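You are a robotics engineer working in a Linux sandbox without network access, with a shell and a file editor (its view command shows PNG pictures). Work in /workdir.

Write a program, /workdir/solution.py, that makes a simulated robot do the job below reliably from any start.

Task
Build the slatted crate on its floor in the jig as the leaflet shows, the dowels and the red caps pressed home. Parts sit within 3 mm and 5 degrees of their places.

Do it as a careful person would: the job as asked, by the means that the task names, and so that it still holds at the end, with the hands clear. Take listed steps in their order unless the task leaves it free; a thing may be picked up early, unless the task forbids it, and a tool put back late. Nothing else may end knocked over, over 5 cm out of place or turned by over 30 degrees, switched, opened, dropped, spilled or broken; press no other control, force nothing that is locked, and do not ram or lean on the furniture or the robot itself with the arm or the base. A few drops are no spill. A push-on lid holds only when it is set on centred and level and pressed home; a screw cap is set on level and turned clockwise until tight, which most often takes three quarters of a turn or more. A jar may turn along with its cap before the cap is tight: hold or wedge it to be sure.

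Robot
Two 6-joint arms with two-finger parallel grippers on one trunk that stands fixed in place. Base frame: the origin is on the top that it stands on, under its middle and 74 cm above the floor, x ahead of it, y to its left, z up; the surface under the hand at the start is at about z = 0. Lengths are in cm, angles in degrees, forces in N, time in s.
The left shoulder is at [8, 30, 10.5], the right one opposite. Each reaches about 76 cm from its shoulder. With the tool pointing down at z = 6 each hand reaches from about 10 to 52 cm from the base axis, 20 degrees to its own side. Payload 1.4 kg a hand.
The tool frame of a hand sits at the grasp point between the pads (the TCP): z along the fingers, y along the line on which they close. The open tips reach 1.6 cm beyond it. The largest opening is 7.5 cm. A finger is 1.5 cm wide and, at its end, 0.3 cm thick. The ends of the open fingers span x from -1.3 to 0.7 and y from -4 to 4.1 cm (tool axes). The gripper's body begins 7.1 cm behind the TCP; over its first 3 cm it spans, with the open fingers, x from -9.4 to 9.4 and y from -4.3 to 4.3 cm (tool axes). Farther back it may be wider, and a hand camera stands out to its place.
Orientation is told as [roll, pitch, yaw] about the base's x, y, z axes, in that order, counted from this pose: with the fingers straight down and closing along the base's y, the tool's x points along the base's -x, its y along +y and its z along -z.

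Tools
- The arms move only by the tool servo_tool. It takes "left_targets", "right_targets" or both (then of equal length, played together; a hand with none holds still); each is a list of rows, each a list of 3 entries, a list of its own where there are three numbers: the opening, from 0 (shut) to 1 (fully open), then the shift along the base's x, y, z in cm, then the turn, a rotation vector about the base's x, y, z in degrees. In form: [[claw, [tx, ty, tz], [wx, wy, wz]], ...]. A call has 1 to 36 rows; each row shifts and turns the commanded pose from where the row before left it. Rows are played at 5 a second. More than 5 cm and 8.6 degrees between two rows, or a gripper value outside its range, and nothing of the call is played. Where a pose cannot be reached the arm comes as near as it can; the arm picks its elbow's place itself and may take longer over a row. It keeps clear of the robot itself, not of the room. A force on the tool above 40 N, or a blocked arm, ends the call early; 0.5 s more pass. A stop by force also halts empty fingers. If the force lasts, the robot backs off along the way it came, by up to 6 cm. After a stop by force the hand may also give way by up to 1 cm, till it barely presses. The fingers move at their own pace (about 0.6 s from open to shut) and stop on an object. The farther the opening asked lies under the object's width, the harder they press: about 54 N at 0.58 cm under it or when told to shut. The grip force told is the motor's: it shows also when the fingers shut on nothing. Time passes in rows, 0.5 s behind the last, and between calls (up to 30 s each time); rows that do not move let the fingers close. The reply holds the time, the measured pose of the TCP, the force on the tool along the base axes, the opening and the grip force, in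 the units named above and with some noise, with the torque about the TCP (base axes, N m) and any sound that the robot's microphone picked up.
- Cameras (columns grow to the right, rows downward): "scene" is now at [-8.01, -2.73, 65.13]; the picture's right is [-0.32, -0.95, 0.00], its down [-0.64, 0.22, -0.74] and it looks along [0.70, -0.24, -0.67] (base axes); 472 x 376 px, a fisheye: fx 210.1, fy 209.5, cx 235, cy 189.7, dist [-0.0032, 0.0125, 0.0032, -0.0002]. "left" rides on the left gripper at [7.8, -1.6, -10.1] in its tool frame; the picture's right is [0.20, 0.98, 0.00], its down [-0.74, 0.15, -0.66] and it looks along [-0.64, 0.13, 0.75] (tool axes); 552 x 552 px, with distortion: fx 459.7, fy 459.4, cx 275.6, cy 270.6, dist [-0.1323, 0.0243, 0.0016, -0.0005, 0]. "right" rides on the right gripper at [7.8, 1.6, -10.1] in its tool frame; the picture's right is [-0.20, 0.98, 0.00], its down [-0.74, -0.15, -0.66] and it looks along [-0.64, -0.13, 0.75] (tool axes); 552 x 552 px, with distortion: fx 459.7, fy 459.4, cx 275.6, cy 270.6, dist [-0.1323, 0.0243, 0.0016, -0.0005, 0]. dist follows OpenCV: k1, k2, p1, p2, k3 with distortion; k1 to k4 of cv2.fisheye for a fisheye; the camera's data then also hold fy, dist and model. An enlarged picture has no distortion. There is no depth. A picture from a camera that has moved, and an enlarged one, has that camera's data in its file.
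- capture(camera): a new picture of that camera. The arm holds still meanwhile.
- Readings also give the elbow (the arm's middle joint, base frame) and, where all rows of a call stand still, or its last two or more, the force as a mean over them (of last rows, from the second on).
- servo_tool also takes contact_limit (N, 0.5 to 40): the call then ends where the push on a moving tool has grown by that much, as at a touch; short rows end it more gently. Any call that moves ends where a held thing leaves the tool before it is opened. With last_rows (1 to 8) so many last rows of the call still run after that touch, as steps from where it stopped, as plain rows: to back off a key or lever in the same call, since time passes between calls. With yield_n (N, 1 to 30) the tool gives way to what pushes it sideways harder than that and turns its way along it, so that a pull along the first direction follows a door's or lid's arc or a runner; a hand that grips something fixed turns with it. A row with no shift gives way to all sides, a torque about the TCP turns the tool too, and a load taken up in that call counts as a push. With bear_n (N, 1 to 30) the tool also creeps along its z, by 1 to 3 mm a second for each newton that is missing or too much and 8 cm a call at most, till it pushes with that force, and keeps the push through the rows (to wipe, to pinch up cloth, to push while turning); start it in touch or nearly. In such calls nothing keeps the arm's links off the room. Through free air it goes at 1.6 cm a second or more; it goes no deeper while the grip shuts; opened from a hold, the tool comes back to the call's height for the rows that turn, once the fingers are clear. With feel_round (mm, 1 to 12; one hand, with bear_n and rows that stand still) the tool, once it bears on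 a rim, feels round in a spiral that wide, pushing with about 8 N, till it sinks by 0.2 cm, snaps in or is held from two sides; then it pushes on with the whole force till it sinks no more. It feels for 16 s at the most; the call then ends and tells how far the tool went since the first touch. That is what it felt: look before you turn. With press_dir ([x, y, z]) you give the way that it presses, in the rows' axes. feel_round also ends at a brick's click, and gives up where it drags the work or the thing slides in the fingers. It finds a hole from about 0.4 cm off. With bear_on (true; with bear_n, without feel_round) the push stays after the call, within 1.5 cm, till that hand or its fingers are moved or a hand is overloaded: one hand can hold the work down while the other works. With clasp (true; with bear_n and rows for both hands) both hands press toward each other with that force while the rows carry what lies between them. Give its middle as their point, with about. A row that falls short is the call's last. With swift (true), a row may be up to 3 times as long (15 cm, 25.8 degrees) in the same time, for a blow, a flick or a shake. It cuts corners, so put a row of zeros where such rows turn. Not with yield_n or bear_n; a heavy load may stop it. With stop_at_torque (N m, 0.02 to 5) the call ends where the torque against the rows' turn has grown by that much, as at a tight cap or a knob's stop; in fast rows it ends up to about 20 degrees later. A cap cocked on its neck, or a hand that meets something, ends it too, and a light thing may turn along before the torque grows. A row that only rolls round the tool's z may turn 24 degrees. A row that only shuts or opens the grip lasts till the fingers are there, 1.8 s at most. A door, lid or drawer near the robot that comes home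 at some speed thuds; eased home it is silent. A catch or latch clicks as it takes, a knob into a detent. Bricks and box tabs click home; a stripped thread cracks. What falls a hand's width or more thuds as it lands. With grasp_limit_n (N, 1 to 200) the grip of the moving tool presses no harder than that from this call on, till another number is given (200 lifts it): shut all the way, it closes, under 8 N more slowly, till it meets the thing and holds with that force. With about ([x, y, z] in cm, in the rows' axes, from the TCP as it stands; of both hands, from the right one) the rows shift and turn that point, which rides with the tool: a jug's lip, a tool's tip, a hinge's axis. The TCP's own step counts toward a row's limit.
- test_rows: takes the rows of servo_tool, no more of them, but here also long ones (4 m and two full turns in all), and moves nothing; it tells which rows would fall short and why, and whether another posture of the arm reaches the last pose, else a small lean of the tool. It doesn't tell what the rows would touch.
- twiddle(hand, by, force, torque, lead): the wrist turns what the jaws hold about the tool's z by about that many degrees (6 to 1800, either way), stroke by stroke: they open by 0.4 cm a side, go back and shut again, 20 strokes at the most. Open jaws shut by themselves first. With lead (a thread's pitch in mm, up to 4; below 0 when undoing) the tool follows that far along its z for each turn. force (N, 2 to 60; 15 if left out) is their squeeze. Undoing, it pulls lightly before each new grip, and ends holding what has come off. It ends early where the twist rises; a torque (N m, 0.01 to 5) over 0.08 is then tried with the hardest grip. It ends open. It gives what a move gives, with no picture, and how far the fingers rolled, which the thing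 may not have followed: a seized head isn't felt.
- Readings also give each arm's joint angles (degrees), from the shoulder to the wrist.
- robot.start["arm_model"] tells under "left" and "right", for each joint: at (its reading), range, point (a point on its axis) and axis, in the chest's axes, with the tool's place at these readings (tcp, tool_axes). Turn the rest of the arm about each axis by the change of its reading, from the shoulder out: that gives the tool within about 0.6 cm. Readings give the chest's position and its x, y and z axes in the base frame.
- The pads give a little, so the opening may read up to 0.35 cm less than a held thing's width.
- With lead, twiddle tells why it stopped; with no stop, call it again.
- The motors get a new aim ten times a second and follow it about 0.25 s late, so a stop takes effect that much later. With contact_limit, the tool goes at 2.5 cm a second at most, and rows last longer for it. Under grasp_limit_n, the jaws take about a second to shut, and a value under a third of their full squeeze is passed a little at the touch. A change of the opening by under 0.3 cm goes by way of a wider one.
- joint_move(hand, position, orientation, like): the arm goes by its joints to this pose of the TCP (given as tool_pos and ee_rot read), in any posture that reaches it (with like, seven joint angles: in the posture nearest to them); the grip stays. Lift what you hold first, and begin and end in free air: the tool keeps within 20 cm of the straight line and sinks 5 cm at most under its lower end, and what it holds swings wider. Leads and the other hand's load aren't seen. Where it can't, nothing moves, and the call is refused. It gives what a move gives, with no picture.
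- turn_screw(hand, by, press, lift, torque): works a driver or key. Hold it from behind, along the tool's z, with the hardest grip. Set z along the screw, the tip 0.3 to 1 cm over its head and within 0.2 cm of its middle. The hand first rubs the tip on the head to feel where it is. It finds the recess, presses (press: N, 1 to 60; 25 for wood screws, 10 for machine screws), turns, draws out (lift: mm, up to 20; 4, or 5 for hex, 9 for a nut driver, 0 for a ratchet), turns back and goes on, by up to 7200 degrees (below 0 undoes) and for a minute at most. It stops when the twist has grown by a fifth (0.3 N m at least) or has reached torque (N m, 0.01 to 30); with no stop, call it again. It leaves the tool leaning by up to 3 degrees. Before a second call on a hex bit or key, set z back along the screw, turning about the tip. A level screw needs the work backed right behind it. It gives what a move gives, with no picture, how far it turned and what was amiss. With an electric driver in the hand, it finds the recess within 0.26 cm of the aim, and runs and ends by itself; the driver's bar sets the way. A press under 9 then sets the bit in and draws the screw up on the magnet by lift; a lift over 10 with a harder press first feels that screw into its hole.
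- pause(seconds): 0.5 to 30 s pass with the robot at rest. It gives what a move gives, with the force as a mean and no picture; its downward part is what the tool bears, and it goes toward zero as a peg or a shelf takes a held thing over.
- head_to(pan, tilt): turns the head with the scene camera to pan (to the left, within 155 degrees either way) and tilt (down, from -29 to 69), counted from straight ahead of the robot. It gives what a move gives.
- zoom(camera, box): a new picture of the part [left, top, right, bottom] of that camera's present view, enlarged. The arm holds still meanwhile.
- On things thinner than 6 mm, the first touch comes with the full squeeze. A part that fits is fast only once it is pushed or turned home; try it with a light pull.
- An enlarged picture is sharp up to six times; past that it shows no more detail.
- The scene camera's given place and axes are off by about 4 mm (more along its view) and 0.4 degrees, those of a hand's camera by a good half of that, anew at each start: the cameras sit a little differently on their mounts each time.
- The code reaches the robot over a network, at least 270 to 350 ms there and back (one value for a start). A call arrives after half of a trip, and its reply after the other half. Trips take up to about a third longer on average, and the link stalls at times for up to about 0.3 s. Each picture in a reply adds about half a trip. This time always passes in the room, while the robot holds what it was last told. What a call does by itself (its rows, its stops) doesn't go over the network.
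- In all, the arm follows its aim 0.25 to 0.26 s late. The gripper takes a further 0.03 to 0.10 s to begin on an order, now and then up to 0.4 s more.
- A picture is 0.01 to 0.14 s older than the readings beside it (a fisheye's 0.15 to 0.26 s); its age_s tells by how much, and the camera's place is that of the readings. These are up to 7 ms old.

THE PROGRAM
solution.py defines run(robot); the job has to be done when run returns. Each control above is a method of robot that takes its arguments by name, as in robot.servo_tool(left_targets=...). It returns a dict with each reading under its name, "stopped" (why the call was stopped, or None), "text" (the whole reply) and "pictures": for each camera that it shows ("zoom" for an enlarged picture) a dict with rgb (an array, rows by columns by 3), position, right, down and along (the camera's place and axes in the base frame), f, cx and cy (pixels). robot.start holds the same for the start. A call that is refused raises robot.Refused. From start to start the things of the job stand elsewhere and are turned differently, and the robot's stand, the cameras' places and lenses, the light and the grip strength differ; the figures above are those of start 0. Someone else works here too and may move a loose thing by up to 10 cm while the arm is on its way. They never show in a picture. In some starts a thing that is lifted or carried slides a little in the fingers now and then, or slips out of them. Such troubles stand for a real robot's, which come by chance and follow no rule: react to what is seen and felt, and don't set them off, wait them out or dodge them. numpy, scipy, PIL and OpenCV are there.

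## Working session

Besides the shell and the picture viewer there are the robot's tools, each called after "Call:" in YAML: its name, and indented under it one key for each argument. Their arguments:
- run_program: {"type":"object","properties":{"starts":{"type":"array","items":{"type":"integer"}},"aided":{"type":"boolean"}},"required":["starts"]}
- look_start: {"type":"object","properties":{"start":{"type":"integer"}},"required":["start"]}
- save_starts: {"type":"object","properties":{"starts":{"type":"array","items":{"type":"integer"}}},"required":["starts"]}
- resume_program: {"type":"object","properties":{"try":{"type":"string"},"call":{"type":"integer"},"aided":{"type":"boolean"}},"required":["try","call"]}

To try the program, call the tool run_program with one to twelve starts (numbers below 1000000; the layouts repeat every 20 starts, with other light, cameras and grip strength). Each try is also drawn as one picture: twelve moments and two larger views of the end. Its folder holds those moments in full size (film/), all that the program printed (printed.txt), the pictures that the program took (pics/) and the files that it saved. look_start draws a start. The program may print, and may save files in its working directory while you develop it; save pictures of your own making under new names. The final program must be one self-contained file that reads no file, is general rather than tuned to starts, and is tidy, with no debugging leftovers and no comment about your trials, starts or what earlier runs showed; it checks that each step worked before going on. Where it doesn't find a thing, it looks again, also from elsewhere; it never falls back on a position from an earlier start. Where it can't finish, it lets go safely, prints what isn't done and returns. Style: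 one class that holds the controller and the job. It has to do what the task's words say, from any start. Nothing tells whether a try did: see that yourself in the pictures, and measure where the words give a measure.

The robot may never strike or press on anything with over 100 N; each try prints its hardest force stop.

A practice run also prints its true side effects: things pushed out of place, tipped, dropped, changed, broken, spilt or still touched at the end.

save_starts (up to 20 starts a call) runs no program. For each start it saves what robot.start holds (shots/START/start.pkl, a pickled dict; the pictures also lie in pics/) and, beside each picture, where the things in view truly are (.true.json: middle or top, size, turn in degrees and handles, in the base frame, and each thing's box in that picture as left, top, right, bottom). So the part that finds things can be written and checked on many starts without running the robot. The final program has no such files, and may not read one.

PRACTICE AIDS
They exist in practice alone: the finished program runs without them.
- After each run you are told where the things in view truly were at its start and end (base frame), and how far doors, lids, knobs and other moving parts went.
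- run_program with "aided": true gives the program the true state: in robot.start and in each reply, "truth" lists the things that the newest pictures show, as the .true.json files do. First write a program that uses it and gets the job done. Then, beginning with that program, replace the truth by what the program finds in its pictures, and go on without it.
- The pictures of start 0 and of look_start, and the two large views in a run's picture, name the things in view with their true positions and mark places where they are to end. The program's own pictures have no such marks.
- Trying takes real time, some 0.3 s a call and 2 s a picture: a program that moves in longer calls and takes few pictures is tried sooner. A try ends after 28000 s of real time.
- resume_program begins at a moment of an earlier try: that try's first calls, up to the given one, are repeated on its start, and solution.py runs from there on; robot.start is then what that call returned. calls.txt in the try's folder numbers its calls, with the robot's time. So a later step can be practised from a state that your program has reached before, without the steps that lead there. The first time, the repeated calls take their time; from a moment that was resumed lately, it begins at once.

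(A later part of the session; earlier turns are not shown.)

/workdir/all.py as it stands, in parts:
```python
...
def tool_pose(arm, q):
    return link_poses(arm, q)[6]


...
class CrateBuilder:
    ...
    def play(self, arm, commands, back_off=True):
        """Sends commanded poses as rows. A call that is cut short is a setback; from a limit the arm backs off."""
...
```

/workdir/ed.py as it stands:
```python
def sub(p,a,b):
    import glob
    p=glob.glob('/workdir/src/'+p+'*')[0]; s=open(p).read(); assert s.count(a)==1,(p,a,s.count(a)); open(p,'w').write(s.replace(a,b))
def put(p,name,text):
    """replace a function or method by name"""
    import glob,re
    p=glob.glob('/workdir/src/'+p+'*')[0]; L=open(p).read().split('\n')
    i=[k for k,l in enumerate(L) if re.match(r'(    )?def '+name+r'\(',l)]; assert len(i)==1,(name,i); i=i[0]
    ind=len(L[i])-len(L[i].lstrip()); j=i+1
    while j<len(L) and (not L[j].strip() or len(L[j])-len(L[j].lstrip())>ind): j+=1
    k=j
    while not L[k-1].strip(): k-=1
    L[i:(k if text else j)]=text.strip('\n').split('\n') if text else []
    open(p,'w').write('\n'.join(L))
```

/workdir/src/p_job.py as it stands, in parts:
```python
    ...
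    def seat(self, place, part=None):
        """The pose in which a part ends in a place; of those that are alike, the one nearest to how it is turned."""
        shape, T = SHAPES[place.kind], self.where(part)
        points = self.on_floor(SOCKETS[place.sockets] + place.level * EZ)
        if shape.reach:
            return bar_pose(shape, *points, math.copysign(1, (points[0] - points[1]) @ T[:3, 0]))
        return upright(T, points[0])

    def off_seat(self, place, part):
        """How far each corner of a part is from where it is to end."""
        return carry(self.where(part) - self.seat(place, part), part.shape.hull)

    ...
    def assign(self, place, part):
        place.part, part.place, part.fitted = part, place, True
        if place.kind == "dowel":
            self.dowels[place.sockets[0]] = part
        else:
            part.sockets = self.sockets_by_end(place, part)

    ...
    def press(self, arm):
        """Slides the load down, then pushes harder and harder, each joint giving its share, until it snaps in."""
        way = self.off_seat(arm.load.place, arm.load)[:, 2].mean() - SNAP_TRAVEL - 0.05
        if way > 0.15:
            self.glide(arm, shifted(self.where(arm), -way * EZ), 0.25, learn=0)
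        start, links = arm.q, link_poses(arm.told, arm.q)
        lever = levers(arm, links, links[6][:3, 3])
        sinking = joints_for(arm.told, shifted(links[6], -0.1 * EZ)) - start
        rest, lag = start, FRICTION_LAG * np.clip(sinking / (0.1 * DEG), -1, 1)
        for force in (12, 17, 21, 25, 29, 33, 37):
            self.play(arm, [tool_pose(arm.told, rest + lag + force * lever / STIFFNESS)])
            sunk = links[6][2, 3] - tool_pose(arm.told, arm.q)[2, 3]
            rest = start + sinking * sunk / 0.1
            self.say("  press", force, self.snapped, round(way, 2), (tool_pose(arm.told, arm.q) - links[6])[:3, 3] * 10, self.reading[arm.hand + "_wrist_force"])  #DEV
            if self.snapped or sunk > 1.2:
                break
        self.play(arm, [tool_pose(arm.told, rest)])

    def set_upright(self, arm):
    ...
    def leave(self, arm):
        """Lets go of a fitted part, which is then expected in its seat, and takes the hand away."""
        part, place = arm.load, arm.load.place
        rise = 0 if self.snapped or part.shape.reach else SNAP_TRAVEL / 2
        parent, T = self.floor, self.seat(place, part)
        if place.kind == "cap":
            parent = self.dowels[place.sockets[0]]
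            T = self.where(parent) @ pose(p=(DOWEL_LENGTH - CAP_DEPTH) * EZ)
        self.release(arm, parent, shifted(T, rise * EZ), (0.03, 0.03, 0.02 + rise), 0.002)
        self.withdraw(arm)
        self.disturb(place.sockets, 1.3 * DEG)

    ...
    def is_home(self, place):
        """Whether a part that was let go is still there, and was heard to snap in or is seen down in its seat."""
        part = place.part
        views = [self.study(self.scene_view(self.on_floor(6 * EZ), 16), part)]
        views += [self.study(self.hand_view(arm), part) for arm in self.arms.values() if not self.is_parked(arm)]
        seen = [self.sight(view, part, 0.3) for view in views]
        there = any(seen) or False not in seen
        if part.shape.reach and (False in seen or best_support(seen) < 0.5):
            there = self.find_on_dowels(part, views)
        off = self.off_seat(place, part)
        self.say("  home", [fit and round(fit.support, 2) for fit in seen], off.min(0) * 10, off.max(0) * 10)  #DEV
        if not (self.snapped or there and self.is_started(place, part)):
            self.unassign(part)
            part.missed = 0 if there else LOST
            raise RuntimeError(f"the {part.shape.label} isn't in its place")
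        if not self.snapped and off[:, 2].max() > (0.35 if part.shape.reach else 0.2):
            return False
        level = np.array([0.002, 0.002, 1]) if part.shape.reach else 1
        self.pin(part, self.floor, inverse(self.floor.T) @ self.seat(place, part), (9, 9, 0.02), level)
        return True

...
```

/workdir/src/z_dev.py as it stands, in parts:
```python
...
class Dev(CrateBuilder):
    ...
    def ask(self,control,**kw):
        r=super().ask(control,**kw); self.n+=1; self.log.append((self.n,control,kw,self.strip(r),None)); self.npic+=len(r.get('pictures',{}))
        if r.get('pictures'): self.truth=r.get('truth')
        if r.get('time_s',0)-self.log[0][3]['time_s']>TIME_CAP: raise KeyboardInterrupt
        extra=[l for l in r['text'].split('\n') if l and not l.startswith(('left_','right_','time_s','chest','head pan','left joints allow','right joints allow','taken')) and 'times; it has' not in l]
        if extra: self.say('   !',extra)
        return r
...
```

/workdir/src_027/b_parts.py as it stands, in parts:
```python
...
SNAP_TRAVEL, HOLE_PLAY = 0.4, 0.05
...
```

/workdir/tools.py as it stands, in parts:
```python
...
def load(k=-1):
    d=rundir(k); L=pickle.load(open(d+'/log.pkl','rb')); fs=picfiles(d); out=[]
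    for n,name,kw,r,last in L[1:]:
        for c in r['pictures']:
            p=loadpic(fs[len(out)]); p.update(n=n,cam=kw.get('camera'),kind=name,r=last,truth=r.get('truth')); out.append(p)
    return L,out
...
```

```bash
cd /workdir; sed -n '/^203 fit/,/^330 /p' runs/027_start501/log.txt | grep -v "would fall\|in reach" | sed 's/np.float64//g' | sed -E 's/ [hslgc][0-9]+:[0-9]+(\/[0-9]+)?(X[0-9]+)?//g' | cut -c1-170; grep -n "DOWEL_\|SNAP_TRAVEL\|CAP_" src/b_parts.py
```

```text
203 fit [('dowel', [0], -1.6)] === t 462.0 real 537
206 pick left dowel [ 23.9 -31.1   0.6] cost 2.7 gap 4.4 at [0.  0.  8.2] pitch/roll [53.6 -0.4] q [73. 49. 59. 19. 88. -0.]
208     v 208 l d16:73 | d15[0,0,0] d16[0,-1,0] d17[0,0,0] d18[0,0,0]
210     v 210 l  | d15[0,0,0] d16[0,-1,0] d17[0,0,0] d18[0,0,0]
220     v 220 s | d15[0,1,-1] d16[0,-1,0] d17[0,0,0] d18[0,0,0]
224     v 224 l d15:70 | d15[-1,0,0] d16[0,-1,0] d17[0,0,0] d18[0,0,0]
226     v 225 r f0:54 | d15[-1,0,0] d16[0,-1,0] d17[0,0,0] d18[0,0,0]
226     v 226 s f0:71 | d15[0,0,1] d16[0,-1,0] d17[0,0,0] d18[0,0,0]
226     v load [(0.56), (0.69)]
226 insert left
232   settled [-0.   0.5  0.1]
233     v 233 l d15:73 | d15[-1,0,1] d16[0,-1,0] d17[0,0,0] d18[0,0,0]
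235     v 234 r f0:55 | d15[-1,0,1] d16[0,-1,0] d17[0,0,0] d18[0,0,0]
235     v 235 s f0:68 | d15[0,0,1] d16[0,-1,0] d17[0,0,0] d18[0,0,0]
235     v load [(0.57), (0.61)]
235   line_up [0.  1.1 0.6] [-0.4 -0.3  0. ]
238   feed [-0.  -0.1  0.8] [-4.1, 1.3, 1.0]
239     v 239 l d15:73 | d15[1,-1,2] d16[0,-1,0] d17[0,0,0] d18[0,0,0]
239   entered 0 [-0.2 -0.2 -3.5]
240     v 240 l d15:72 | d15[1,-1,2] d16[0,-1,0] d17[0,0,0] d18[0,0,0]
242     v 241 r f0:55 | d15[0,-1,2] d16[0,-1,0] d17[0,0,0] d18[0,0,0]
242     v 242 s f0:69 | d15[0,-1,1] d16[0,-1,0] d17[0,0,0] d18[0,0,0]
242     v load [(0.53), (0.58)]
242   upright [ 2.  -0.7]
247     v 247 s f0:74 | d15[-1,0,-10] d16[0,-1,0] d17[0,0,0] d18[0,0,0]
248     v 248 l  | d15[-1,0,-10] d16[0,-1,0] d17[0,0,0] d18[0,0,0]
249     v 249 r f0:55 | d15[0,0,-10] d16[0,-1,0] d17[0,0,0] d18[0,0,0]
249   home 0 [(0.77), (0.44), (0.49)] [0.  0.  1.9] [0.4 0.3 1.9]
249 fit [('dowel', [2], -1.6)] === t 530.4 real 644
255 pick right dowel [ 28.9 -31.    0.6] cost 2.4 gap 4.4 at [0.  0.  8.2] pitch/roll [40.6  0.5] q [ -4. -38. 145.  33.  88.  -4.]
260     v 260 r d17:35X60 d18:70 | d15[0,0,-12] d16[0,-1,0] d17[0,0,0] d18[0,0,0]
262     v 262 r  | d15[0,0,-12] d16[0,-1,0] d17[0,0,0] d18[0,0,0]
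271     v 271 s f0:75 d15:74 | d15[0,0,-12] d16[1,0,0] d17[0,0,0] d18[0,0,0]
274     v 274 r d16:52 f0:56 d15:55 | d15[0,0,-12] d16[1,-1,0] d17[0,0,0] d18[0,0,0]
275     v 275 s f0:66 | d15[0,0,-12] d16[1,-1,0] d17[0,0,0] d18[0,0,0]
275     v load [(0.61)]
275 insert right
281   settled [0.2 1.1 1.3]
282     v 282 r d16:60 f0:56 d15:55 | d15[0,0,-12] d16[0,-1,1] d17[0,0,0] d18[0,0,0]
283     v 283 s f0:67 | d15[0,0,-12] d16[0,-1,1] d17[0,0,0] d18[0,0,0]
283     v load [(0.65)]
283   line_up [ 0.5  0.8 -0. ] [-0.   0.1  0. ]
289   feed [0.4 0.2 1.9] [-3.6, -8.7, -1.8]
290   feed [ 0.2 -0.2 -0.4] [1.9, 4.2, 4.2]
291     v 291 r d16:55 f0:56 d15:54 | d15[0,0,-12] d16[0,-1,0] d17[0,0,0] d18[0,0,0]
291   entered 2 [ 0.3  0.3 -4.7]
292     v 292 r d16:56 f0:56 d15:55 | d15[0,0,-12] d16[0,-1,0] d17[0,0,0] d18[0,0,0]
293     v 293 s f0:66 | d15[0,0,-12] d16[0,-1,0] d17[0,0,0] d18[0,0,0]
293     v load [(0.52)]
293   upright [0.6 0.9]
298     v 298 s f0:73 | d15[0,0,-12] d16[-1,-1,-9] d17[0,0,0] d18[0,0,0]
299     v 299 r f0:62 d15:61 | d15[0,0,-12] d16[-1,-1,-9] d17[0,0,0] d18[0,0,0]
299   home 0 [(0.69), (0.49)] [-0.   0.   3.6] [0.7 0.5 3.7]
302 pick left dowel [29.2 19.9  1.6] cost 0.1 gap 4.4 at [-0.  -0.   8.2] pitch/roll [9.8 0.3] q [ 22.  -2. 113.  61.  90.   7.]
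309     v 309 l f0:79 d15:61 | d15[0,0,-12] d16[0,0,-7] d17[0,0,0] d18[0,0,0]
311     v 311 l  | d15[0,0,-12] d16[-1,0,-7] d17[0,0,0] d18[0,0,0]
316   press 12 False -0.09 [-0.2 -0.5 -1.6] [-0.9, 0.1, 7.2]
317   press 17 False -0.09 [ 0.  -0.3 -5.3] [1.4, -0.5, 9.1]
318   press 21 False -0.09 [-0.5 -0.1 -7.7] [-1.0, 0.4, 14.0]
319    ! ['heard: snap']
319   press 25 True -0.09 [ -0.4  -0.4 -11. ] [-0.3, 0.2, 15.0]
321     v 321 l d16:67 f0:68 | d15[0,0,-12] d16[1,0,-6] d17[0,0,0] d18[0,0,0]
322     v 322 s f0:65 | d15[0,0,-12] d16[1,0,-6] d17[0,0,0] d18[0,0,0]
322     v load [(0.61)]
322   upright [0.5 0.2]
326     v 326 s f0:73 | d15[0,0,-12] d16[-1,-1,-1] d17[0,0,0] d18[0,0,0]
327     v 327 l f0:77 d15:61 | d15[0,0,-12] d16[0,-1,-1] d17[0,0,0] d18[0,0,0]
327   home 0 [(0.64), (0.69)] [ 0.  0. -0.] [0.4 0.3 0. ]
327 fit [('dowel', [1], -1.6)] === t 646.0 real 768
327 pick right dowel [ 38.8 -31.    0.6] cost 1.3 gap 4.4 at [0.  0.  8.2] pitch/roll [20.5  0.1] q [ -2.   5. 109.  47.  89.  -2.]
329     v 329 r d17:67 | d15[0,0,-12] d16[0,0,-1] d17[0,0,0] d18[0,0,0]
331     v 331 r  | d15[0,0,-12] d16[0,0,-1] d17[0,0,0] d18[0,0,0]
336     v 336 s f0:72 d16:72 | d15[0,0,-12] d16[0,0,-1] d17[0,0,0] d18[1,0,0]
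339     v 339 r d18:72 f0:71 d15:74 | d15[0,0,-12] d16[0,0,-1] d17[0,0,0] d18[0,0,0]
341     v 340 l f0:57 d15:54 d17:57 | d15[0,0,-12] d16[0,0,-1] d17[0,0,0] d18[0,0,0]
341     v 341 s f0:78 d15:70 | d15[0,0,-11] d16[0,0,-1] d17[0,0,0] d18[0,0,0]
341     v load [None, (0.75)]
341 insert right
343   settled [-0.1  0.4  0. ]
344     v 344 r d18:75 f0:65 d15:70 | d15[0,0,-11] d16[0,0,-1] d17[0,0,0] d18[0,0,0]
346     v 345 l f0:59 d15:54 d17:55 | d15[0,0,-11] d16[0,0,-1] d17[0,0,0] d18[0,0,0]
346     v 346 s f0:74 d15:71 | d15[0,0,-11] d16[0,0,-1] d17[0,0,0] d18[0,0,0]
346     v load [None, (0.77)]
346   line_up [ 0.1 -0.2 -1. ] [ 0.2  0.  -0. ]
347   feed [-0.4 -0.6  2.3] [-0.9, -0.4, 0.6]
348   feed [ 0.4 -0.1 -0.3] [-6.8, -5.4, -2.4]
349     v 349 r d18:75 f0:62 | d15[0,0,-11] d16[0,0,-1] d17[0,0,0] d18[0,0,-1]
349   entered 1 [ 0.9  0.5 -4.7]
351   press 12 False 0.68 [-0.2 -0.7 -2.8] [1.2, 0.7, 8.0]
352   press 17 False 0.68 [-0.3 -1.  -5.4] [-2.8, -1.5, 12.1]
353   press 21 False 0.68 [-0.4 -2.3 -9.2] [-0.1, 0.0, 13.9]
354    ! ['heard: snap']
354   press 25 True 0.68 [ -2.2  -2.8 -13.8] [0.0, 1.1, 22.0]
356     v 356 r d18:76 f0:65 | d15[0,0,-11] d16[0,0,-1] d17[0,0,0] d18[1,-1,0]
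358     v 357 l f0:62 d15:57 d17:61 | d15[0,0,-11] d16[0,0,-1] d17[0,0,0] d18[1,-1,0]
358     v 358 s f0:75 d15:72 | d15[0,0,-11] d16[0,0,-1] d17[0,0,0] d18[0,-1,0]
358     v load [None, (0.76)]
358   upright [0.6 0.7]
364     v 364 s f0:71 d15:69 d16:74 | d15[0,0,-11] d16[0,0,-1] d17[0,0,0] d18[0,-1,1]
365     v 365 l f0:57 d15:55 d17:59 | d15[0,0,-11] d16[0,0,-1] d17[0,0,0] d18[0,-1,1]
366     v 366 r f0:68 d15:79 | d15[0,0,-11] d16[0,0,-1] d17[0,0,0] d18[0,-1,1]
366   home 0 [(0.75), False, (0.61)] [-0.1  0.1 -0.3] [ 0.1  0.7 -0.2]
366 fit [('dowel', [3], -1.6)] === t 702.7 real 850
366 pick right dowel [ 33.8 -31.    0.6] cost 0.1 gap 4.4 at [-0.   0.   8.2] pitch/roll [10.4  0.3] q [ -2.   3. 110.  58.  90.  -2.]
368     v 368 r | d15[0,0,-11] d16[0,0,-1] d17[0,0,0] d18[0,-1,1]
370     v 370 r  | d15[0,0,-11] d16[0,0,-1] d17[0,0,0] d18[0,-1,1]
375     v 375 s f0:71 d15:70 d16:75 d18:78 | d15[0,0,-11] d16[0,0,-1] d17[0,0,1] d18[0,-1,1]
378     v 378 r d17:60 f0:57 d15:21X41 d18:62 | d15[0,0,-11] d16[0,0,-1] d17[0,0,-1] d18[0,-1,1]
380     v 379 l f0:55 d16:65 d18:66 | d15[0,0,-11] d16[0,0,-1] d17[0,-1,-1] d18[0,-1,1]
380     v 380 s f0:70 d15:74 | d15[0,0,-11] d16[0,0,-1] d17[0,-1,-1] d18[0,-1,1]
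380     v load [None, (0.62)]
380 insert right
383   settled [-0.1  0.4 -0.4]
384     v 384 r d17:63 f0:55 d15:11X26 d18:66 | d15[0,0,-11] d16[0,0,-1] d17[0,-1,-1] d18[0,-1,1]
386     v 385 l f0:56 d16:69 d18:64 | d15[0,0,-11] d16[0,0,-1] d17[0,-1,-1] d18[0,-1,0]
386     v 386 s f0:63 d15:73 | d15[0,0,-11] d16[0,0,-1] d17[0,-1,-1] d18[0,-1,0]
386     v load [None, (0.6)]
386   line_up [-0.4  0.4 -0.9] [0.2 0.1 0. ]
390   feed [-0.4 -0.1  0.6] [-3.1, -3.5, -0.9]
391     v 391 r d17:52 f0:55 d15:10X20 d18:66 | d15[0,0,-11] d16[0,0,-1] d17[0,0,-1] d18[0,-1,0]
391   entered 3 [ 0.2 -0.1 -3.4]
393   press 12 False 0.81 [ 0.8 -0.6 -1.8] [1.3, 4.3, 12.5]
394   press 17 False 0.81 [ 0.6 -1.1 -3.1] [-0.4, 1.5, 15.2]
395   press 21 False 0.81 [ 0.9 -1.  -6. ] [-4.7, -2.9, 12.7]
396    ! ['heard: snap']
396   press 25 True 0.81 [-0.3  0.  -8.4] [0.2, 0.9, 22.3]
398     v 398 r d17:52 f0:56 d15:0X12 d18:65 | d15[0,0,-11] d16[1,0,-1] d17[0,-1,1] d18[0,0,0]
400     v 399 l f0:58 d16:76 d18:67 | d15[0,0,-11] d16[1,0,-1] d17[0,-1,1] d18[0,0,0]
400     v 400 s f0:65 d15:70 | d15[0,0,-11] d16[1,-1,-1] d17[0,-1,1] d18[0,0,0]
400     v load [None, (0.63)]
400   upright [1.5 1. ]
405     v 405 s f0:70 d15:70 d16:70 | d15[0,0,-11] d16[0,-1,-1] d17[0,-1,0] d18[0,0,0]
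406     v 406 l f0:57 d16:66 d18:70 | d15[0,0,-11] d16[1,0,-1] d17[0,-1,0] d18[0,0,0]
407     v 407 r f0:58 d16:56 d18:70 | d15[0,0,-11] d16[1,0,-1] d17[0,-1,0] d18[0,0,0]
407   home 0 [(0.61), (0.63), (0.49)] [-0.   0.1 -0.2] [ 0.6  0.1 -0.1]
407 fit [('long', [0, 1], 0.0)] === t 761.2 real 940
407 pick left long [23.9 60.1  0.8] cost 2.5 gap 4.4 at [ 0.5 -0.   1.3] pitch/roll [30.  -0.1] q [-66.  14. 115.  39.  64. -63.]
409     v 409 l | d15[0,0,-11] d16[1,0,-1] d17[0,-1,0] d18[0,0,0]
411     v 411 l  | d15[0,0,-11] d16[1,0,-1] d17[0,-1,0] d18[0,0,0]
414    ! ['stopped in row 11 (left hand): the held thing left the tool; the commanded pose is now the measured one']
414 SETBACK the left arm stopped (stopped in row 11 (left hand): the held thing left the tool; the commanded pose is now the measured one) @ fit deliver fetch pick glide 
417 fit [('long', [0, 1], 0.0)] === t 784.4 real 964
417 locate long [23.8 60.   6.6]
421     v 421 s | d14[0,0,-11] d15[1,0,-1] d16[0,-1,0] d17[0,0,0]
423     v 423 l | d14[0,0,-11] d15[1,0,-1] d16[0,-1,0] d17[0,0,0]
423   located long 32.15070772269843 [24.2 62.7  1.2] [ 1.  -0.1 -0. ] [-0.1 -1.   0. ] 0.6259083446933665
423 pick left long [33.3 40.   0.8] cost 2.6 gap 4.4 at [-0.5  0.   1.3] pitch/roll [30.   0.1] q [-10.   6. 124.  45. 120.  78.]
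425     v 425 l | d14[0,0,-11] d15[1,0,-1] d16[0,-1,0] d17[0,0,0]
427     v 427 l  | d14[0,0,-11] d15[1,0,-1] d16[0,-1,0] d17[0,0,0]
432     v 432 s f0:71 d14:67 d15:71 d16:58 d17:74 | l10[1,0,0] d14[0,0,-11] d15[1,-1,-1] d16[0,0,0] d17[0,0,0]
436     v 436 l f0:69 d16:69 | l10[0,1,0] d14[0,0,-11] d15[1,-1,-1] d16[0,0,0] d17[0,0,0]
438     v 437 r f0:60 d14:55 d15:66 d16:40 d17:64 | l10[0,1,0] d14[0,0,-11] d15[1,-1,-1] d16[0,0,0] d17[0,0,0]
438     v 438 s f0:63 d14:76 d15:72 d16:56 | l10[0,0,0] d14[0,0,-11] d15[1,-1,-1] d16[0,-1,0] d17[0,0,0]
438     v load [(0.44), (0.63)]
438 insert left
443   settled [-0.2 -0.2 -0. ]
444     v 444 l f0:66 d16:71 | l10[0,-1,0] d14[0,0,-11] d15[1,-1,-1] d16[0,-1,0] d17[0,0,0]
446     v 445 r f0:59 d14:57 d15:68 d16:40 d17:66 | l10[0,-1,0] d14[0,0,-11] d15[1,-1,-1] d16[0,-1,0] d17[0,0,0]
446     v 446 s f0:62 d14:75 d15:77 d16:53 | l10[0,-1,0] d14[0,0,-11] d15[1,-1,-1] d16[0,-1,0] d17[0,0,0]
446     v load [(0.39), (0.64)]
446   line_up [-0.8  0.3 -0.7] [0.4 0.2 0.3]
448   feed [-0.4  0.2 -1. ] [-5.8, 2.0, -3.7]
449     v 449 l f0:68 d16:75 | l10[0,-1,0] d14[0,0,-11] d15[1,-1,-1] d16[0,0,0] d17[0,0,0]
449   entered 1 [-0.8  0.3 -5.6]
449 insert left
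450   settled [-0.2  0.2 -0.1]
451     v 451 l f0:67 d16:76 | l10[0,-1,0] d14[0,0,-11] d15[1,-1,-1] d16[0,0,0] d17[0,-1,0]
453     v 452 r f0:60 d14:63 d15:66 d16:40 d17:68 | l10[0,0,0] d14[0,0,-11] d15[1,-1,-1] d16[0,0,-1] d17[0,-1,0]
453     v 453 s f0:63 d14:76 d15:72 d16:55 | l10[0,-1,0] d14[0,0,-11] d15[1,0,-1] d16[0,0,-1] d17[0,-1,0]
453     v load [(0.45), (0.62)]
453   line_up [-0.   0.  -0.6] [-0.1 -0.1 -0. ]
454   feed [-1.   0.5 -0.1] [0.5, 0.3, 1.9]
455     v 455 l f0:66 d16:76 | l10[0,0,0] d14[0,0,-11] d15[1,-1,-1] d16[0,0,-1] d17[0,-1,0]
457     v 456 r f0:60 d14:66 d15:66 d16:39 d17:69 | l10[0,0,0] d14[0,0,-11] d15[1,-1,-1] d16[0,-1,-1] d17[0,-1,0]
457     v 457 s f0:62 d14:75 d15:72 d16:55 | l10[0,0,0] d14[0,0,-11] d15[1,-1,-1] d16[0,-1,-1] d17[0,-1,0]
457     v load [(0.41), (0.58)]
457   entered 0 [-0.7  0.6 -4.4]
457   entered 1 [ -0.6   0.5 -14.1]
459   let down 3.3 [ 0.1  1.  -0.4] [-2.7, 0.6, 0.3]
464     v 464 s f0:67 d14:69 d15:69 d16:64 d17:75 | d14[1,0,-11] d15[1,-1,-1] d16[0,0,-1] d17[0,0,0]
465     v 465 l f0:66 d16:73 d17:73 | d14[1,0,-11] d15[1,-1,-1] d16[0,0,-1] d17[0,0,0]
465   home 0 [(0.76), (0.85)] [-0.6  0.3 -0.2] [-0.4  0.3 -0. ]
465 fit [('long', [2, 3], 0.0)] === t 885.4 real 1089
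465 pick left long [38.3 39.9  0.8] cost 1.2 gap 4.4 at [-0.2  0.   1.2] pitch/roll [10.   0.1] q [-19.  20. 106.  52. 100.  70.]
468     v 468 l | d14[1,0,-11] d15[1,-1,-1] d16[0,0,-1] d17[0,0,0]
470     v 470 l  | d14[1,0,-11] d15[1,-1,-1] d16[0,0,-1] d17[0,0,0]
476     v 476 s f0:68 d14:67 d15:72 d16:59 d17:75 | l11[1,0,0] d14[1,0,-11] d15[1,-1,-1] d16[0,0,-1] d17[0,0,0]
481     v 481 l f0:70 d17:65 | l11[1,0,-1] d14[1,0,-11] d15[1,-1,-1] d16[0,0,-1] d17[0,0,0]
483     v 482 r f0:60 d14:57 d15:57 d16:70 d17:59 | l11[1,0,-1] d14[0,0,-11] d15[1,-1,-1] d16[0,0,-1] d17[0,0,-1]
483     v 483 s f0:60 d14:77 d15:70 d16:55 d17:60 | l11[0,0,0] d14[0,-1,-11] d15[1,-1,-1] d16[0,-1,-1] d17[0,0,-1]
483     v load [(0.67), (0.67)]
483 insert left
488   settled [ 0.4 -0.1 -0. ]
489     v 489 l f0:68 d17:67 | l11[0,-1,0] d14[0,-1,-11] d15[1,-1,-1] d16[0,-1,-1] d17[0,0,-1]
491     v 490 r f0:58 d14:58 d15:58 d16:68 d17:60 | l11[0,-1,0] d14[0,-1,-11] d15[1,-1,-1] d16[0,-1,-1] d17[0,0,-1]
491     v 491 s f0:63 d14:77 d15:67 d16:61 d17:66 | l11[0,-1,-1] d14[0,-1,-11] d15[1,-1,-1] d16[0,0,-1] d17[0,0,-1]
491     v load [(0.68), (0.66)]
491   line_up [0.3 0.4 0. ] [-0.2  0.2  0.1]
492   feed [-0.2  0.1 -0.1] [-2.5, 1.5, -1.8]
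493     v 493 l f0:70 d17:70 | l11[0,-1,-1] d14[0,0,-11] d15[1,0,-1] d16[0,0,-1] d17[0,0,-1]
493   entered 2 [-0.1  0.4 -4.6]
493 insert left
495   settled [-0.4  0.1  0.3]
496     v 496 l f0:72 d17:69 | l11[0,0,-1] d14[0,0,-11] d15[1,-1,-1] d16[0,0,-1] d17[0,0,-1]
498     v 497 r f0:60 d14:63 d15:56 d16:71 d17:60 | l11[0,0,-1] d14[0,0,-11] d15[1,0,-1] d16[0,0,-1] d17[0,0,-1]
498     v 498 s f0:61 d14:78 d15:66 d16:59 d17:67 | l11[0,0,-1] d14[0,-1,-11] d15[1,0,-1] d16[0,-1,-1] d17[0,0,-1]
498     v load [(0.67), (0.61)]
498   line_up [-1.6  0.1  0.5] [0.2 0.2 0.4]
500   settled [-0.1  0.1 -0.6]
501     v 501 l f0:73 d17:71 | l11[1,0,0] d14[0,-1,-11] d15[1,0,-1] d16[1,-1,-1] d17[1,0,-1]
503     v 502 r f0:59 d14:62 d15:54 d16:73 d17:59 | l11[0,0,0] d14[0,0,-11] d15[1,0,-1] d16[1,-1,-1] d17[1,0,-1]
503     v 503 s f0:61 d14:78 d15:68 d16:59 d17:68 | l11[0,0,0] d14[0,-1,-11] d15[1,0,-1] d16[0,-1,-1] d17[0,-1,-1]
503     v load [(0.69), (0.66)]
503   line_up [ 0.4  1.  -0.6] [ 0.3 -0.  -0. ]
506   feed [-0.8  0.4 -0.5] [2.1, -3.5, 2.1]
507     v 507 l f0:74 d17:68 | l11[0,-1,0] d14[0,-1,-11] d15[-1,0,-1] d16[0,-1,-1] d17[1,0,-1]
509     v 508 r f0:60 d14:63 d15:53 d16:73 d17:58 | l11[0,-1,0] d14[0,0,-11] d15[0,0,-1] d16[0,-1,-1] d17[1,0,-1]
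509     v 509 s f0:63 d14:78 d15:66 d16:62 d17:68 | l11[0,-1,0] d14[0,0,-11] d15[0,0,-1] d16[0,0,-1] d17[0,0,-1]
509     v load [(0.68), (0.66)]
509   entered 3 [-0.5  0.1 -5.4]
509   entered 2 [ -0.3   0.3 -10.6]
511   let down 2.3 [0.5 0.2 1.4] [0.1, 1.1, 1.2]
515     v 515 s f0:67 d14:76 d15:75 d16:64 d17:68 | d14[0,-1,-11] d15[0,0,-1] d16[0,0,-1] d17[0,-1,-1]
516     v 516 l f0:69 d16:75 d17:55 | d14[0,-1,-11] d15[0,0,-1] d16[0,0,-1] d17[0,0,-1]
517     v 517 r f0:58 d14:62 d15:52 d16:68 d17:58 | d14[0,-1,-11] d15[0,0,-1] d16[0,0,-1] d17[0,0,-1]
517   home 0 [(0.77), (0.83), (0.66)] [-0.2  0.3 -0.1] [ 0.3  0.4 -0. ]
< truncated lines 227-841 >
... N']
1188   settled [-0.6 -0.8 -0.3]
1191   in hand {None: 20, -6: 15, 0: 17, 6: 17, 12: 17}
1191     v 1189 r d16:58 | h2[-2,1,0] d14[1,0,-11] d15[0,-1,0] d16[0,0,-1] d17[0,0,0]
1193     v 1192 l f0:52 d16:68 | h2[-2,1,0] d14[1,0,-11] d15[0,-1,0] d16[0,0,-1] d17[-1,0,0]
1193     v 1193 s f0:72 | h2[-2,1,0] d14[2,0,-11] d15[1,0,0] d16[0,0,-1] d17[-1,0,0]
1193     v load [(0.63), None]
1193   line_up [-0.4 -0.2 -0.7] [ 1.9 -1.9 -0.2]
1194    ! ['stops so far: 1, the hardest at 42 N']
1195    ! ['stops so far: 1, the hardest at 42 N']
1196    ! ['stops so far: 1, the hardest at 42 N']
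1197    ! ['stops so far: 1, the hardest at 42 N']
1198    ! ['stops so far: 1, the hardest at 42 N']
1199    ! ['stops so far: 1, the hardest at 42 N']
1199   settled [-0.3 -0.5 -1.3]
1202   in hand {None: 22, -6: 18, 0: 18, 6: 18, 12: 17}
1202     v 1200 r d16:58 | h2[-2,1,0] d14[2,0,-11] d15[1,-1,0] d16[0,0,-1] d17[0,0,0]
1204     v 1203 l f0:50 d16:70 | h2[-2,1,0] d14[1,0,-11] d15[1,-1,0] d16[0,0,-1] d17[0,0,0]
1204     v 1204 s f0:73 | h2[-2,1,0] d14[2,0,-11] d15[1,-1,0] d16[0,0,-1] d17[0,0,0]
1204     v load [(0.65), None]
1204   line_up [-0.2 -0.4 -1.5] [ 2.3 -2.  -0.2]
1205    ! ['stops so far: 1, the hardest at 42 N']
1206    ! ['stops so far: 1, the hardest at 42 N']
1207    ! ['stops so far: 1, the hardest at 42 N']
1208    ! ['stops so far: 1, the hardest at 42 N']
1209    ! ['stops so far: 1, the hardest at 42 N']
1210    ! ['stops so far: 1, the hardest at 42 N']
1210   settled [-0.4 -0.4 -0.5]
1213   in hand {None: 20, -12: 6, -6: 15, 0: 17, 6: 15, 12: 16}
1213     v 1211 r d16:59 | h2[-2,1,0] d14[2,0,-11] d15[1,-1,0] d16[0,0,-1] d17[0,0,0]
1215     v 1214 l f0:45 d16:70 | h2[-2,1,-1] d14[1,0,-11] d15[0,-1,0] d16[0,0,-1] d17[0,0,0]
1215     v 1215 s f0:72 | h2[-2,1,-1] d14[2,0,-11] d15[1,-1,0] d16[0,0,-1] d17[0,0,0]
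1215     v load [(0.61), None]
1215   line_up [-0.1  0.3 -1.2] [ 1.5 -1.4  0.1]
1216    ! ['stops so far: 1, the hardest at 42 N']
1217    ! ['stops so far: 1, the hardest at 42 N']
1218    ! ['stops so far: 1, the hardest at 42 N']
1219    ! ['stops so far: 1, the hardest at 42 N']
1219   feed [0.3 0.3 1.3] [-2.2, -3.1, 1.4]
1222   in hand {None: 20, -18: 3, -12: 2, -6: 19, 0: 21, 6: 21, 12: 20}
1222     v 1220 r d16:11X16 | h2[-2,0,-1] d14[2,0,-11] d15[1,-1,0] d16[0,0,-1] d17[-1,0,0]
1224     v 1223 l f0:60 d16:64 | h2[-2,0,-1] d14[1,0,-11] d15[0,-1,0] d16[0,0,-1] d17[-1,0,0]
1224     v 1224 s f0:78 | h2[-2,0,-1] d14[2,0,-11] d15[1,-1,0] d16[0,0,-1] d17[-1,0,0]
1224     v load [(0.6), None]
1224   entered 3 [ 0.3 -0.4 -3.7]
1224   entered 1 [  0.   -0.9 -16.1]
1225    ! ['stops so far: 1, the hardest at 42 N']
1226    ! ['stops so far: 1, the hardest at 42 N']
1226   let down 1.8 [-1.1  0.2 -2.7] [-0.9, -2.0, 1.7]
1227    ! ['stops so far: 1, the hardest at 42 N']
1228    ! ['stops so far: 1, the hardest at 42 N']
1229    ! ['stops so far: 1, the hardest at 42 N']
1230     v 1230 s f0:66 d15:39X30 | d14[2,1,-11] d15[2,0,0] d16[-1,1,-1] d17[-1,0,0]
1231     v 1231 l f0:55 d16:54 d17:74 | d14[2,0,-11] d15[1,0,0] d16[0,1,-1] d17[-1,0,0]
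1232     v 1232 r  | d14[2,0,-11] d15[1,0,0] d16[0,1,-1] d17[-1,0,0]
1232   home 0 [None, (0.67), None] [ 0.1  0.6 -0.2] [ 0.3  1.5 -0.1]
1232 fit [('cap', [0], 9.6)] === t 2127.8 real 5449
1238 pick left cap [10.1  9.1  0. ] cost 0.5 gap 4.4 at [-0.1  0.2  2.2] pitch/roll [15. -0.] q [ 78. -13. 140.  39.  89.   2.]
1239    ! ['stops so far: 1, the hardest at 42 N']
1240    ! ['stops so far: 1, the hardest at 42 N']
1244    ! ['stops so far: 1, the hardest at 42 N']
1245     v 1245 l f0:53 | d14[2,0,-11] d15[1,0,0] d16[0,1,-1] d17[0,0,0]
1246    ! ['stops so far: 1, the hardest at 42 N']
1247     v 1247 l  | d14[2,0,-11] d15[1,0,0] d16[0,1,-1] d17[0,0,0]
1248    ! ['stops so far: 1, the hardest at 42 N']
1249    ! ['stops so far: 1, the hardest at 42 N']
1250    ! ['stops so far: 1, the hardest at 42 N']
1252     v 1252 s d14:48 d16:69/10 d17:74 | d14[2,0,-11] d15[1,0,0] d16[0,0,-1] d17[0,-1,0]
1253    ! ['stops so far: 1, the hardest at 42 N']
1254    ! ['stops so far: 1, the hardest at 42 N']
1255    ! ['stops so far: 1, the hardest at 42 N']
1256     v 1256 l | d14[2,0,-11] d15[1,0,0] d16[0,0,-1] d17[0,-1,0]
1258     v 1257 r d14:8X32 d15:16X32 | d14[2,0,-11] d15[1,0,0] d16[0,0,-1] d17[0,-1,0]
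1258     v 1258 s f0:63 d15:43 | d14[2,0,-11] d15[1,0,0] d16[0,0,-1] d17[0,-1,0]
1258     v load [(0.75), None]
1258 insert left
1259    ! ['stops so far: 1, the hardest at 42 N']
1259   settled [ 0.1 -0.1  0.2]
1260     v 1260 l | d14[1,0,-11] d15[1,0,0] d16[0,0,-1] d17[0,-1,0]
1262     v 1261 r d14:33X14 d15:16X31 | d14[1,0,-11] d15[1,0,0] d16[0,0,-1] d17[0,-1,0]
1262     v 1262 s f0:64 d15:39X29 | d14[1,0,-11] d15[2,0,0] d16[0,0,-1] d17[0,-1,0]
1262     v load [(0.75), None]
1262   line_up [-0.3 -0.2 -0.1] [-0.3  0.  -0. ]
1263    ! ['stops so far: 1, the hardest at 42 N']
1263   feed [ 0.8 -0.4  1.1] [-5.6, 2.3, 2.6]
1264     v 1264 l | d14[0,0,-9] d15[1,0,0] d16[0,0,-1] d17[0,0,0]
1264   entered 0 [ 1.2 -0.3 -3.7]
1265    ! ['stops so far: 1, the hardest at 42 N']
1266    ! ['stops so far: 1, the hardest at 42 N']
1266   press 12 False 0.46 [ 0.1  0.7 -2.6] [3.2, -0.7, 8.9]
1267    ! ['stops so far: 1, the hardest at 42 N']
1267   press 17 False 0.46 [-1.2  0.4 -4.4] [1.6, -1.8, 14.3]
1268    ! ['stops so far: 1, the hardest at 42 N']
1268   press 21 False 0.46 [-1.5 -0.4 -6.1] [1.0, -1.1, 19.9]
1269    ! ['stops so far: 1, the hardest at 42 N']
1269   press 25 False 0.46 [-2.3 -0.2 -8.1] [-0.7, 0.4, 22.4]
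1270    ! ['heard: snap', 'stops so far: 1, the hardest at 42 N']
1270   press 29 True 0.46 [ -3.2  -0.3 -11.3] [-0.6, -0.4, 25.2]
1271    ! ['stops so far: 1, the hardest at 42 N']
1272     v 1272 l | d14[1,0,-1] d15[0,0,0] d16[0,1,-1] d17[0,0,0]
1274     v 1273 r d15:49 | d14[1,0,-1] d15[0,-1,0] d16[1,0,-1] d17[0,0,0]
1274     v 1274 s f0:62 d15:64 d16:74 | d14[1,-1,-1] d15[0,-1,0] d16[0,0,-1] d17[0,-1,0]
1274     v load [(0.7), None]
1274   upright [0.5 0.2]
1275    ! ['stops so far: 1, the hardest at 42 N']
1276    ! ['stops so far: 1, the hardest at 42 N']
1277    ! ['stops so far: 1, the hardest at 42 N']
1278     v 1278 s f0:69 d15:74 d16:73 d17:82 | d14[1,1,-1] d15[0,0,0] d16[0,0,-1] d17[0,0,0]
1279     v 1279 l | d14[1,1,-1] d15[0,0,0] d16[0,0,-1] d17[0,0,0]
1280     v 1280 r d15:55 | d14[1,1,-1] d15[0,0,0] d16[0,0,-1] d17[0,0,0]
1280   home 0 [(0.75), (0.74), (0.69)] [0.9 0.2 0.9] [1.  0.3 1.1]
1280 fit [('cap', [1], 9.6)] === t 2195.4 real 5667
1280 pick right cap [19.7 -2.1  0. ] cost 3.0 gap 4.4 at [-0.2 -0.4  2.2] pitch/roll [25.  0.] q [ 64.  -0. 130.  26.  90.   3.]
1281    ! ['stops so far: 1, the hardest at 42 N']
1282     v 1282 r f0:53 d17:76 | d14[1,1,-1] d15[0,0,0] d16[0,0,-1] d17[0,0,0]
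1283    ! ['stops so far: 1, the hardest at 42 N']
1284     v 1284 r  | d14[1,1,-1] d15[0,0,0] d16[0,0,-1] d17[0,0,0]
1285    ! ['stops so far: 1, the hardest at 42 N']
1286    ! ['stops so far: 1, the hardest at 42 N']
1287    ! ['stops so far: 1, the hardest at 42 N']
1289     v 1289 s f0:66 d15:73 d17:80 | d14[1,1,-1] d15[0,0,0] d16[0,0,-1] d17[0,0,0]
1290    ! ['stops so far: 1, the hardest at 42 N']
1291    ! ['stops so far: 1, the hardest at 42 N']
1292    ! ['stops so far: 1, the hardest at 42 N']
1293    ! ['stops so far: 1, the hardest at 42 N']
1294     v 1294 r | d14[1,0,-1] d15[0,0,0] d16[0,0,-1] d17[0,0,0]
1296     v 1295 l d16:59 d17:68 | d14[1,0,-1] d15[0,0,0] d16[0,0,-1] d17[0,0,0]
1296     v 1296 s d16:78 | d14[1,0,-1] d15[0,0,0] d16[0,0,-1] d17[0,0,0]
1296     v load [(0.57), None]
1296 insert right
1297    ! ['stops so far: 1, the hardest at 42 N']
1298    ! ['stops so far: 1, the hardest at 42 N']
1299    ! ['stops so far: 1, the hardest at 42 N']
1300    ! ['stops so far: 1, the hardest at 42 N']
1301    ! ['stops so far: 1, the hardest at 42 N']
1302    ! ['stops so far: 1, the hardest at 42 N']
1302   settled [0.8 0.5 0.1]
1303     v 1303 r | d14[1,0,-1] d15[0,0,0] d16[0,0,-1] d17[0,0,0]
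1305     v 1304 l d16:55 | d14[1,0,-1] d15[0,0,0] d16[0,0,-1] d17[0,0,0]
1305     v 1305 s d16:79 | d14[1,0,-1] d15[0,0,0] d16[0,0,-1] d17[0,0,0]
1305     v load [(0.53), None]
1305   line_up [ 0.9  0.2 -1. ] [ 0.1 -0.3  0. ]
1306    ! ['stops so far: 1, the hardest at 42 N']
1307    ! ['stops so far: 1, the hardest at 42 N']
1308    ! ['stops so far: 1, the hardest at 42 N']
1309    ! ['stops so far: 1, the hardest at 42 N']
1309   feed [-0.6 -0.6 -0.3] [0.4, 0.4, 2.4]
1310     v 1310 r | d14[1,1,-1] d15[0,-1,0] d16[0,0,-1] d17[0,0,0]
1310   entered 1 [ 0.3 -0.5 -5.2]
1311     v 1311 r | d14[1,1,-1] d15[0,-1,0] d16[0,0,-1] d17[0,0,0]
1313     v 1312 l d16:58 | d14[1,0,-1] d15[0,-1,0] d16[0,0,-1] d17[0,-1,0]
1313     v 1313 s d16:74 | d14[1,0,-1] d15[0,-1,0] d16[0,0,-1] d17[0,-1,0]
1313     v load [(0.56), None]
1313   upright [ 0.3 -0.3]
1314    ! ['stops so far: 1, the hardest at 42 N']
1315    ! ['stops so far: 1, the hardest at 42 N']
1316    ! ['stops so far: 1, the hardest at 42 N']
1317     v 1317 s f0:68 d15:79 d16:74 | d14[1,1,-1] d15[0,0,0] d16[0,0,-1] d17[0,0,0]
1318     v 1318 l d16:57 | d14[1,1,-1] d15[0,0,0] d16[0,0,-1] d17[0,0,0]
1319     v 1319 r | d14[1,1,-1] d15[0,0,0] d16[0,0,-1] d17[0,0,0]
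1319   home 0 [(0.69), (0.74), (0.67)] [0.6 0.1 2.8] [0.7 0.2 2.9]
1319 pick right cap [41.3 -0.1 12.7] cost 1.6 gap 4.4 at [-0.3  0.2  2.2] pitch/roll [19.8  0.1] q [41. 39. 47. 77. 98. 25.]
1320    ! ['stops so far: 1, the hardest at 42 N']
1321     v 1321 r | d14[1,1,-1] d15[0,0,0] d16[0,0,-1] d17[0,-1,0]
1322    ! ['stops so far: 1, the hardest at 42 N']
1323     v 1323 r  | d14[1,1,-1] d15[0,0,0] d16[0,0,-1] d17[0,-1,0]
1324    ! ['stops so far: 1, the hardest at 42 N']
1325    ! ['stops so far: 1, the hardest at 42 N']
1326    ! ['stops so far: 1, the hardest at 42 N']
1327    ! ['stops so far: 1, the hardest at 42 N']
1327   press 12 False -0.17 [ 0.3 -0.5 -1.7] [0.5, 1.3, 9.3]
1328    ! ['heard: snap', 'stops so far: 1, the hardest at 42 N']
1328   press 17 True -0.17 [-0.1 -0.6 -3.7] [-2.1, -1.9, 9.6]
1329    ! ['stops so far: 1, the hardest at 42 N']
1330     v 1330 r | d14[1,0,-1] d15[0,-1,0] d16[0,0,-1] d17[0,0,0]
1332     v 1331 l d16:62 | d14[1,0,-1] d15[0,-1,0] d16[0,0,-1] d17[0,0,0]
1332     v 1332 s d16:77 | d14[1,0,-1] d15[0,-1,0] d16[0,0,-1] d17[0,0,0]
1332     v load [None, None]
1332   upright [ 1.2 -0. ]
1333    ! ['stops so far: 1, the hardest at 42 N']
1334    ! ['stops so far: 1, the hardest at 42 N']
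1335    ! ['stops so far: 1, the hardest at 42 N']
1336    ! ['stops so far: 1, the hardest at 42 N']
1337     v 1337 s f0:68 d15:79 d16:78 | d14[1,1,-1] d15[0,0,0] d16[0,0,-1] d17[0,0,0]
1338     v 1338 l d16:61 | d14[1,1,-1] d15[0,0,0] d16[0,0,-1] d17[0,0,0]
1339     v 1339 r | d14[1,1,-1] d15[0,0,0] d16[0,0,-1] d17[0,0,0]
1339   home 0 [(0.47), (0.51), None] [ 0.8  0.2 -0.5] [ 0.9  0.3 -0.4]
1339 fit [('cap', [2], 9.6)] === t 2285.4 real 5882
1342 pick left cap [18.5 10.6  0. ] cost 0.3 gap 4.4 at [-0.1  0.2  2.1] pitch/roll [10. -0.] q [ 57.  -3. 132.  43.  88.  -3.]
1346    ! ['stops so far: 1, the hardest at 42 N']
1347     v 1347 l f0:50 | d14[1,1,-1] d15[0,0,0] d16[0,0,-1] d17[0,0,0]
1348    ! ['stops so far: 1, the hardest at 42 N']
1349     v 1349 l  | d14[1,1,-1] d15[0,0,0] d16[0,0,-1] d17[0,0,0]
1350    ! ['stops so far: 1, the hardest at 42 N']
1351    ! ['stops so far: 1, the hardest at 42 N']
1352    ! ['stops so far: 1, the hardest at 42 N']
1354     v 1354 s f0:67 | d14[1,1,-1] d15[0,-1,0] d16[0,0,-1] d17[0,0,0]
1355    ! ['stops so far: 1, the hardest at 42 N']
1356    ! ['stops so far: 1, the hardest at 42 N']
1357     v 1357 l | d14[1,1,-1] d15[0,-1,0] d16[0,0,-1] d17[0,0,0]
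1359     v 1358 r f0:66 d15:50 | d14[1,1,-1] d15[0,-1,0] d16[0,0,-1] d17[0,0,0]
1359     v 1359 s f0:64 d16:72 | d14[1,1,-1] d15[0,0,0] d16[0,0,-1] d17[0,0,0]
1359     v load [(0.81), None]
1359 insert left
1360    ! ['stops so far: 1, the hardest at 42 N']
1361    ! ['stops so far: 1, the hardest at 42 N']
1362    ! ['stops so far: 1, the hardest at 42 N']
1362   settled [-0.3 -0.1 -0.1]
1363     v 1363 l | d14[1,1,-1] d15[0,0,0] d16[0,0,-1] d17[0,0,0]
1365     v 1364 r f0:67 | d14[1,1,-1] d15[0,0,0] d16[0,0,-1] d17[0,0,0]
1365     v 1365 s f0:65 d16:74 | d14[1,1,-1] d15[0,0,0] d16[0,0,-1] d17[0,0,0]
1365     v load [(0.81), None]
1365   line_up [-0.5 -0.5 -0.1] [0.2 0.1 0. ]
1366    ! ['stops so far: 1, the hardest at 42 N']
1367    ! ['stops so far: 1, the hardest at 42 N']
1367   feed [-0.4  0.2  0.7] [-0.1, -1.7, 1.7]
1368     v 1368 l f0:68 | d14[1,0,-1] d15[1,-1,0] d16[0,0,-1] d17[0,0,0]
1368   entered 2 [-0.5  0.4 -4.3]
1369    ! ['stops so far: 1, the hardest at 42 N']
1370    ! ['stops so far: 1, the hardest at 42 N']
1370   press 12 False 0.34 [-0.  -0.2 -2.5] [-0.7, 0.0, 2.4]
1371    ! ['heard: snap', 'stops so far: 1, the hardest at 42 N']
1371   press 17 True 0.34 [ 0.2 -0.3 -4.5] [0.0, -1.9, 11.5]
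1372    ! ['stops so far: 1, the hardest at 42 N']
1373     v 1373 l f0:70 | d14[0,0,-1] d15[0,0,0] d16[0,1,-1] d17[0,0,0]
1375     v 1374 r f0:67 | d14[0,1,-1] d15[0,0,0] d16[0,1,-1] d17[0,1,0]
1375     v 1375 s f0:65 | d14[0,1,-1] d15[0,-1,0] d16[0,0,-1] d17[0,1,0]
1375     v load [(0.81), None]
1375   upright [0.5 0.2]
1376    ! ['stops so far: 1, the hardest at 42 N']
1377    ! ['stops so far: 1, the hardest at 42 N']
1378    ! ['stops so far: 1, the hardest at 42 N']
1379     v 1379 s f0:68 d16:69 | d14[1,1,-1] d15[2,0,0] d16[0,0,-1] d17[0,1,0]
1380     v 1380 l | d14[1,1,-1] d15[2,0,0] d16[0,0,-1] d17[0,1,0]
1381     v 1381 r f0:66 | d14[1,1,-1] d15[1,0,0] d16[0,0,-1] d17[0,1,0]
1381   home 0 [(0.7), (0.63), False] [ 1.9  0.8 -0.1] [2.2 1.  0.2]
1381 fit [('cap', [3], 9.6)] === t 2340.0 real 6002
1381 fit [('cap', [3], 9.6)] === t 2340.0 real 6003
1381 fit [('cap', [3], 9.6)] === t 2340.0 real 6004
1381 fit [('cap', [3], 9.6)] === t 2340.0 real 6006
1381 fit [('cap', [3], 9.6)] === t 2340.0 real 6007
1381 fit [('cap', [3], 9.6)] === t 2340.0 real 6008
1381 fit [('cap', [3], 9.6)] === t 2340.0 real 6009
1381 fit [('cap', [3], 9.6)] === t 2340.0 real 6010
1382    ! ['stops so far: 1, the hardest at 42 N']
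1383    ! ['stops so far: 1, the hardest at 42 N']
1384    ! ['stops so far: 1, the hardest at 42 N']
7:DOWEL_LENGTH, DOWEL_RADIUS, DOWEL_DEPTH = 12.4, 0.5, 1.6
8:CAP_HEIGHT, CAP_RADIUS, CAP_DEPTH = 2.1, 1.2, 1.2
9:SNAP_TRAVEL, HOLE_PLAY = 0.4, 0.05
11:DOWEL_TOP = DOWEL_LENGTH - DOWEL_DEPTH
20:    steps = [("dowel", [socket], 0.0, -DOWEL_DEPTH) for socket in range(len(SOCKETS))]
22:        steps += [(kind, side, DOWEL_TOP, layer * SLAT_THICK) for side in (SHORT_SIDES if layer % 2 else LONG_SIDES)]
23:    steps += [("cap", [socket], DOWEL_TOP, DOWEL_TOP - CAP_DEPTH) for socket in range(len(SOCKETS))]
88:    round_shape("dowel", "wood", [(0, 0.39), (0.11, DOWEL_RADIUS), (12.29, DOWEL_RADIUS), (DOWEL_LENGTH, 0.39)]),
89:    round_shape("cap", "red", [(0, CAP_RADIUS), (1.5, CAP_RADIUS), (CAP_HEIGHT, 0.6)]),
```

```bash
cd /workdir; grep -h "  press" runs/02[2-7]_*/log.txt | awk '$4=="True"{c[$3]++} $3==37&&$4=="False"{n++} END{for(k in c)print k,c[k]; print "nosnap37",n}'; grep -c "regrip\|XXX" /dev/null; for f in runs/02[27]_*/log.txt; do echo -n "$(grep -c 'press.*True' $f) "; done; echo; sed -n 17,26p src/b_parts.py
python - <<'E'
from ed import *
sub('p_','''        rise = 0 if self.snapped or part.shape.reach else SNAP_TRAVEL / 2
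''','''        rise = 0 if self.snapped or part.shape.reach else max(self.off_seat(place, part)[:, 2].mean(), SNAP_TRAVEL)
''')
sub('p_','(0.03, 0.03, 0.02 + rise), 0.002)','(0.03, 0.03, 0.25 if rise else 0.02), 0.002)')
sub('p_','''        if not self.snapped and off[:, 2].max() > (0.35 if part.shape.reach else 0.2):
            return False
''','''        if not (self.snapped or off[:, 2].max() < (0.35 if part.shape.reach else 0.15 if part.pressed else -np.inf)):
            return False
''')
sub('p_','''        self.play(arm, [tool_pose(arm.told, rest)])
''','''        arm.load.pressed = True
        self.play(arm, [tool_pose(arm.told, rest)])
''')
sub('p_','''        place.part, part.place, part.fitted = part, place, True
''','''        place.part, part.place, part.fitted, part.pressed = part, place, True, False
''')
sub('p_','''        """Whether a part that was let go is still there, and was heard to snap in or is seen down in its seat."""''',
'''        """Whether a part that was let go was heard to snap in, or is seen down in its seat after any due press."""''')
sub('z_',"'taken'))","'taken','stops so far'))")
E
```

```text
12 6
17 73
21 23
25 63
29 10
nosnap37 
0
7 7 8 7 7 7 8 8 5 4 8 6 8 6 8 8 8 7 8 8 8 8 8 8 

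def leaflet():
    """The places of the parts, in the order in which they are fitted."""
    steps = [("dowel", [socket], 0.0, -DOWEL_DEPTH) for socket in range(len(SOCKETS))]
    for layer, kind in enumerate(LAYERS):
        steps += [(kind, side, DOWEL_TOP, layer * SLAT_THICK) for side in (SHORT_SIDES if layer % 2 else LONG_SIDES)]
    steps += [("cap", [socket], DOWEL_TOP, DOWEL_TOP - CAP_DEPTH) for socket in range(len(SOCKETS))]
    return [Record(kind=kind, sockets=at, mouth=mouth, level=level, part=None) for kind, at, mouth, level in steps]
```

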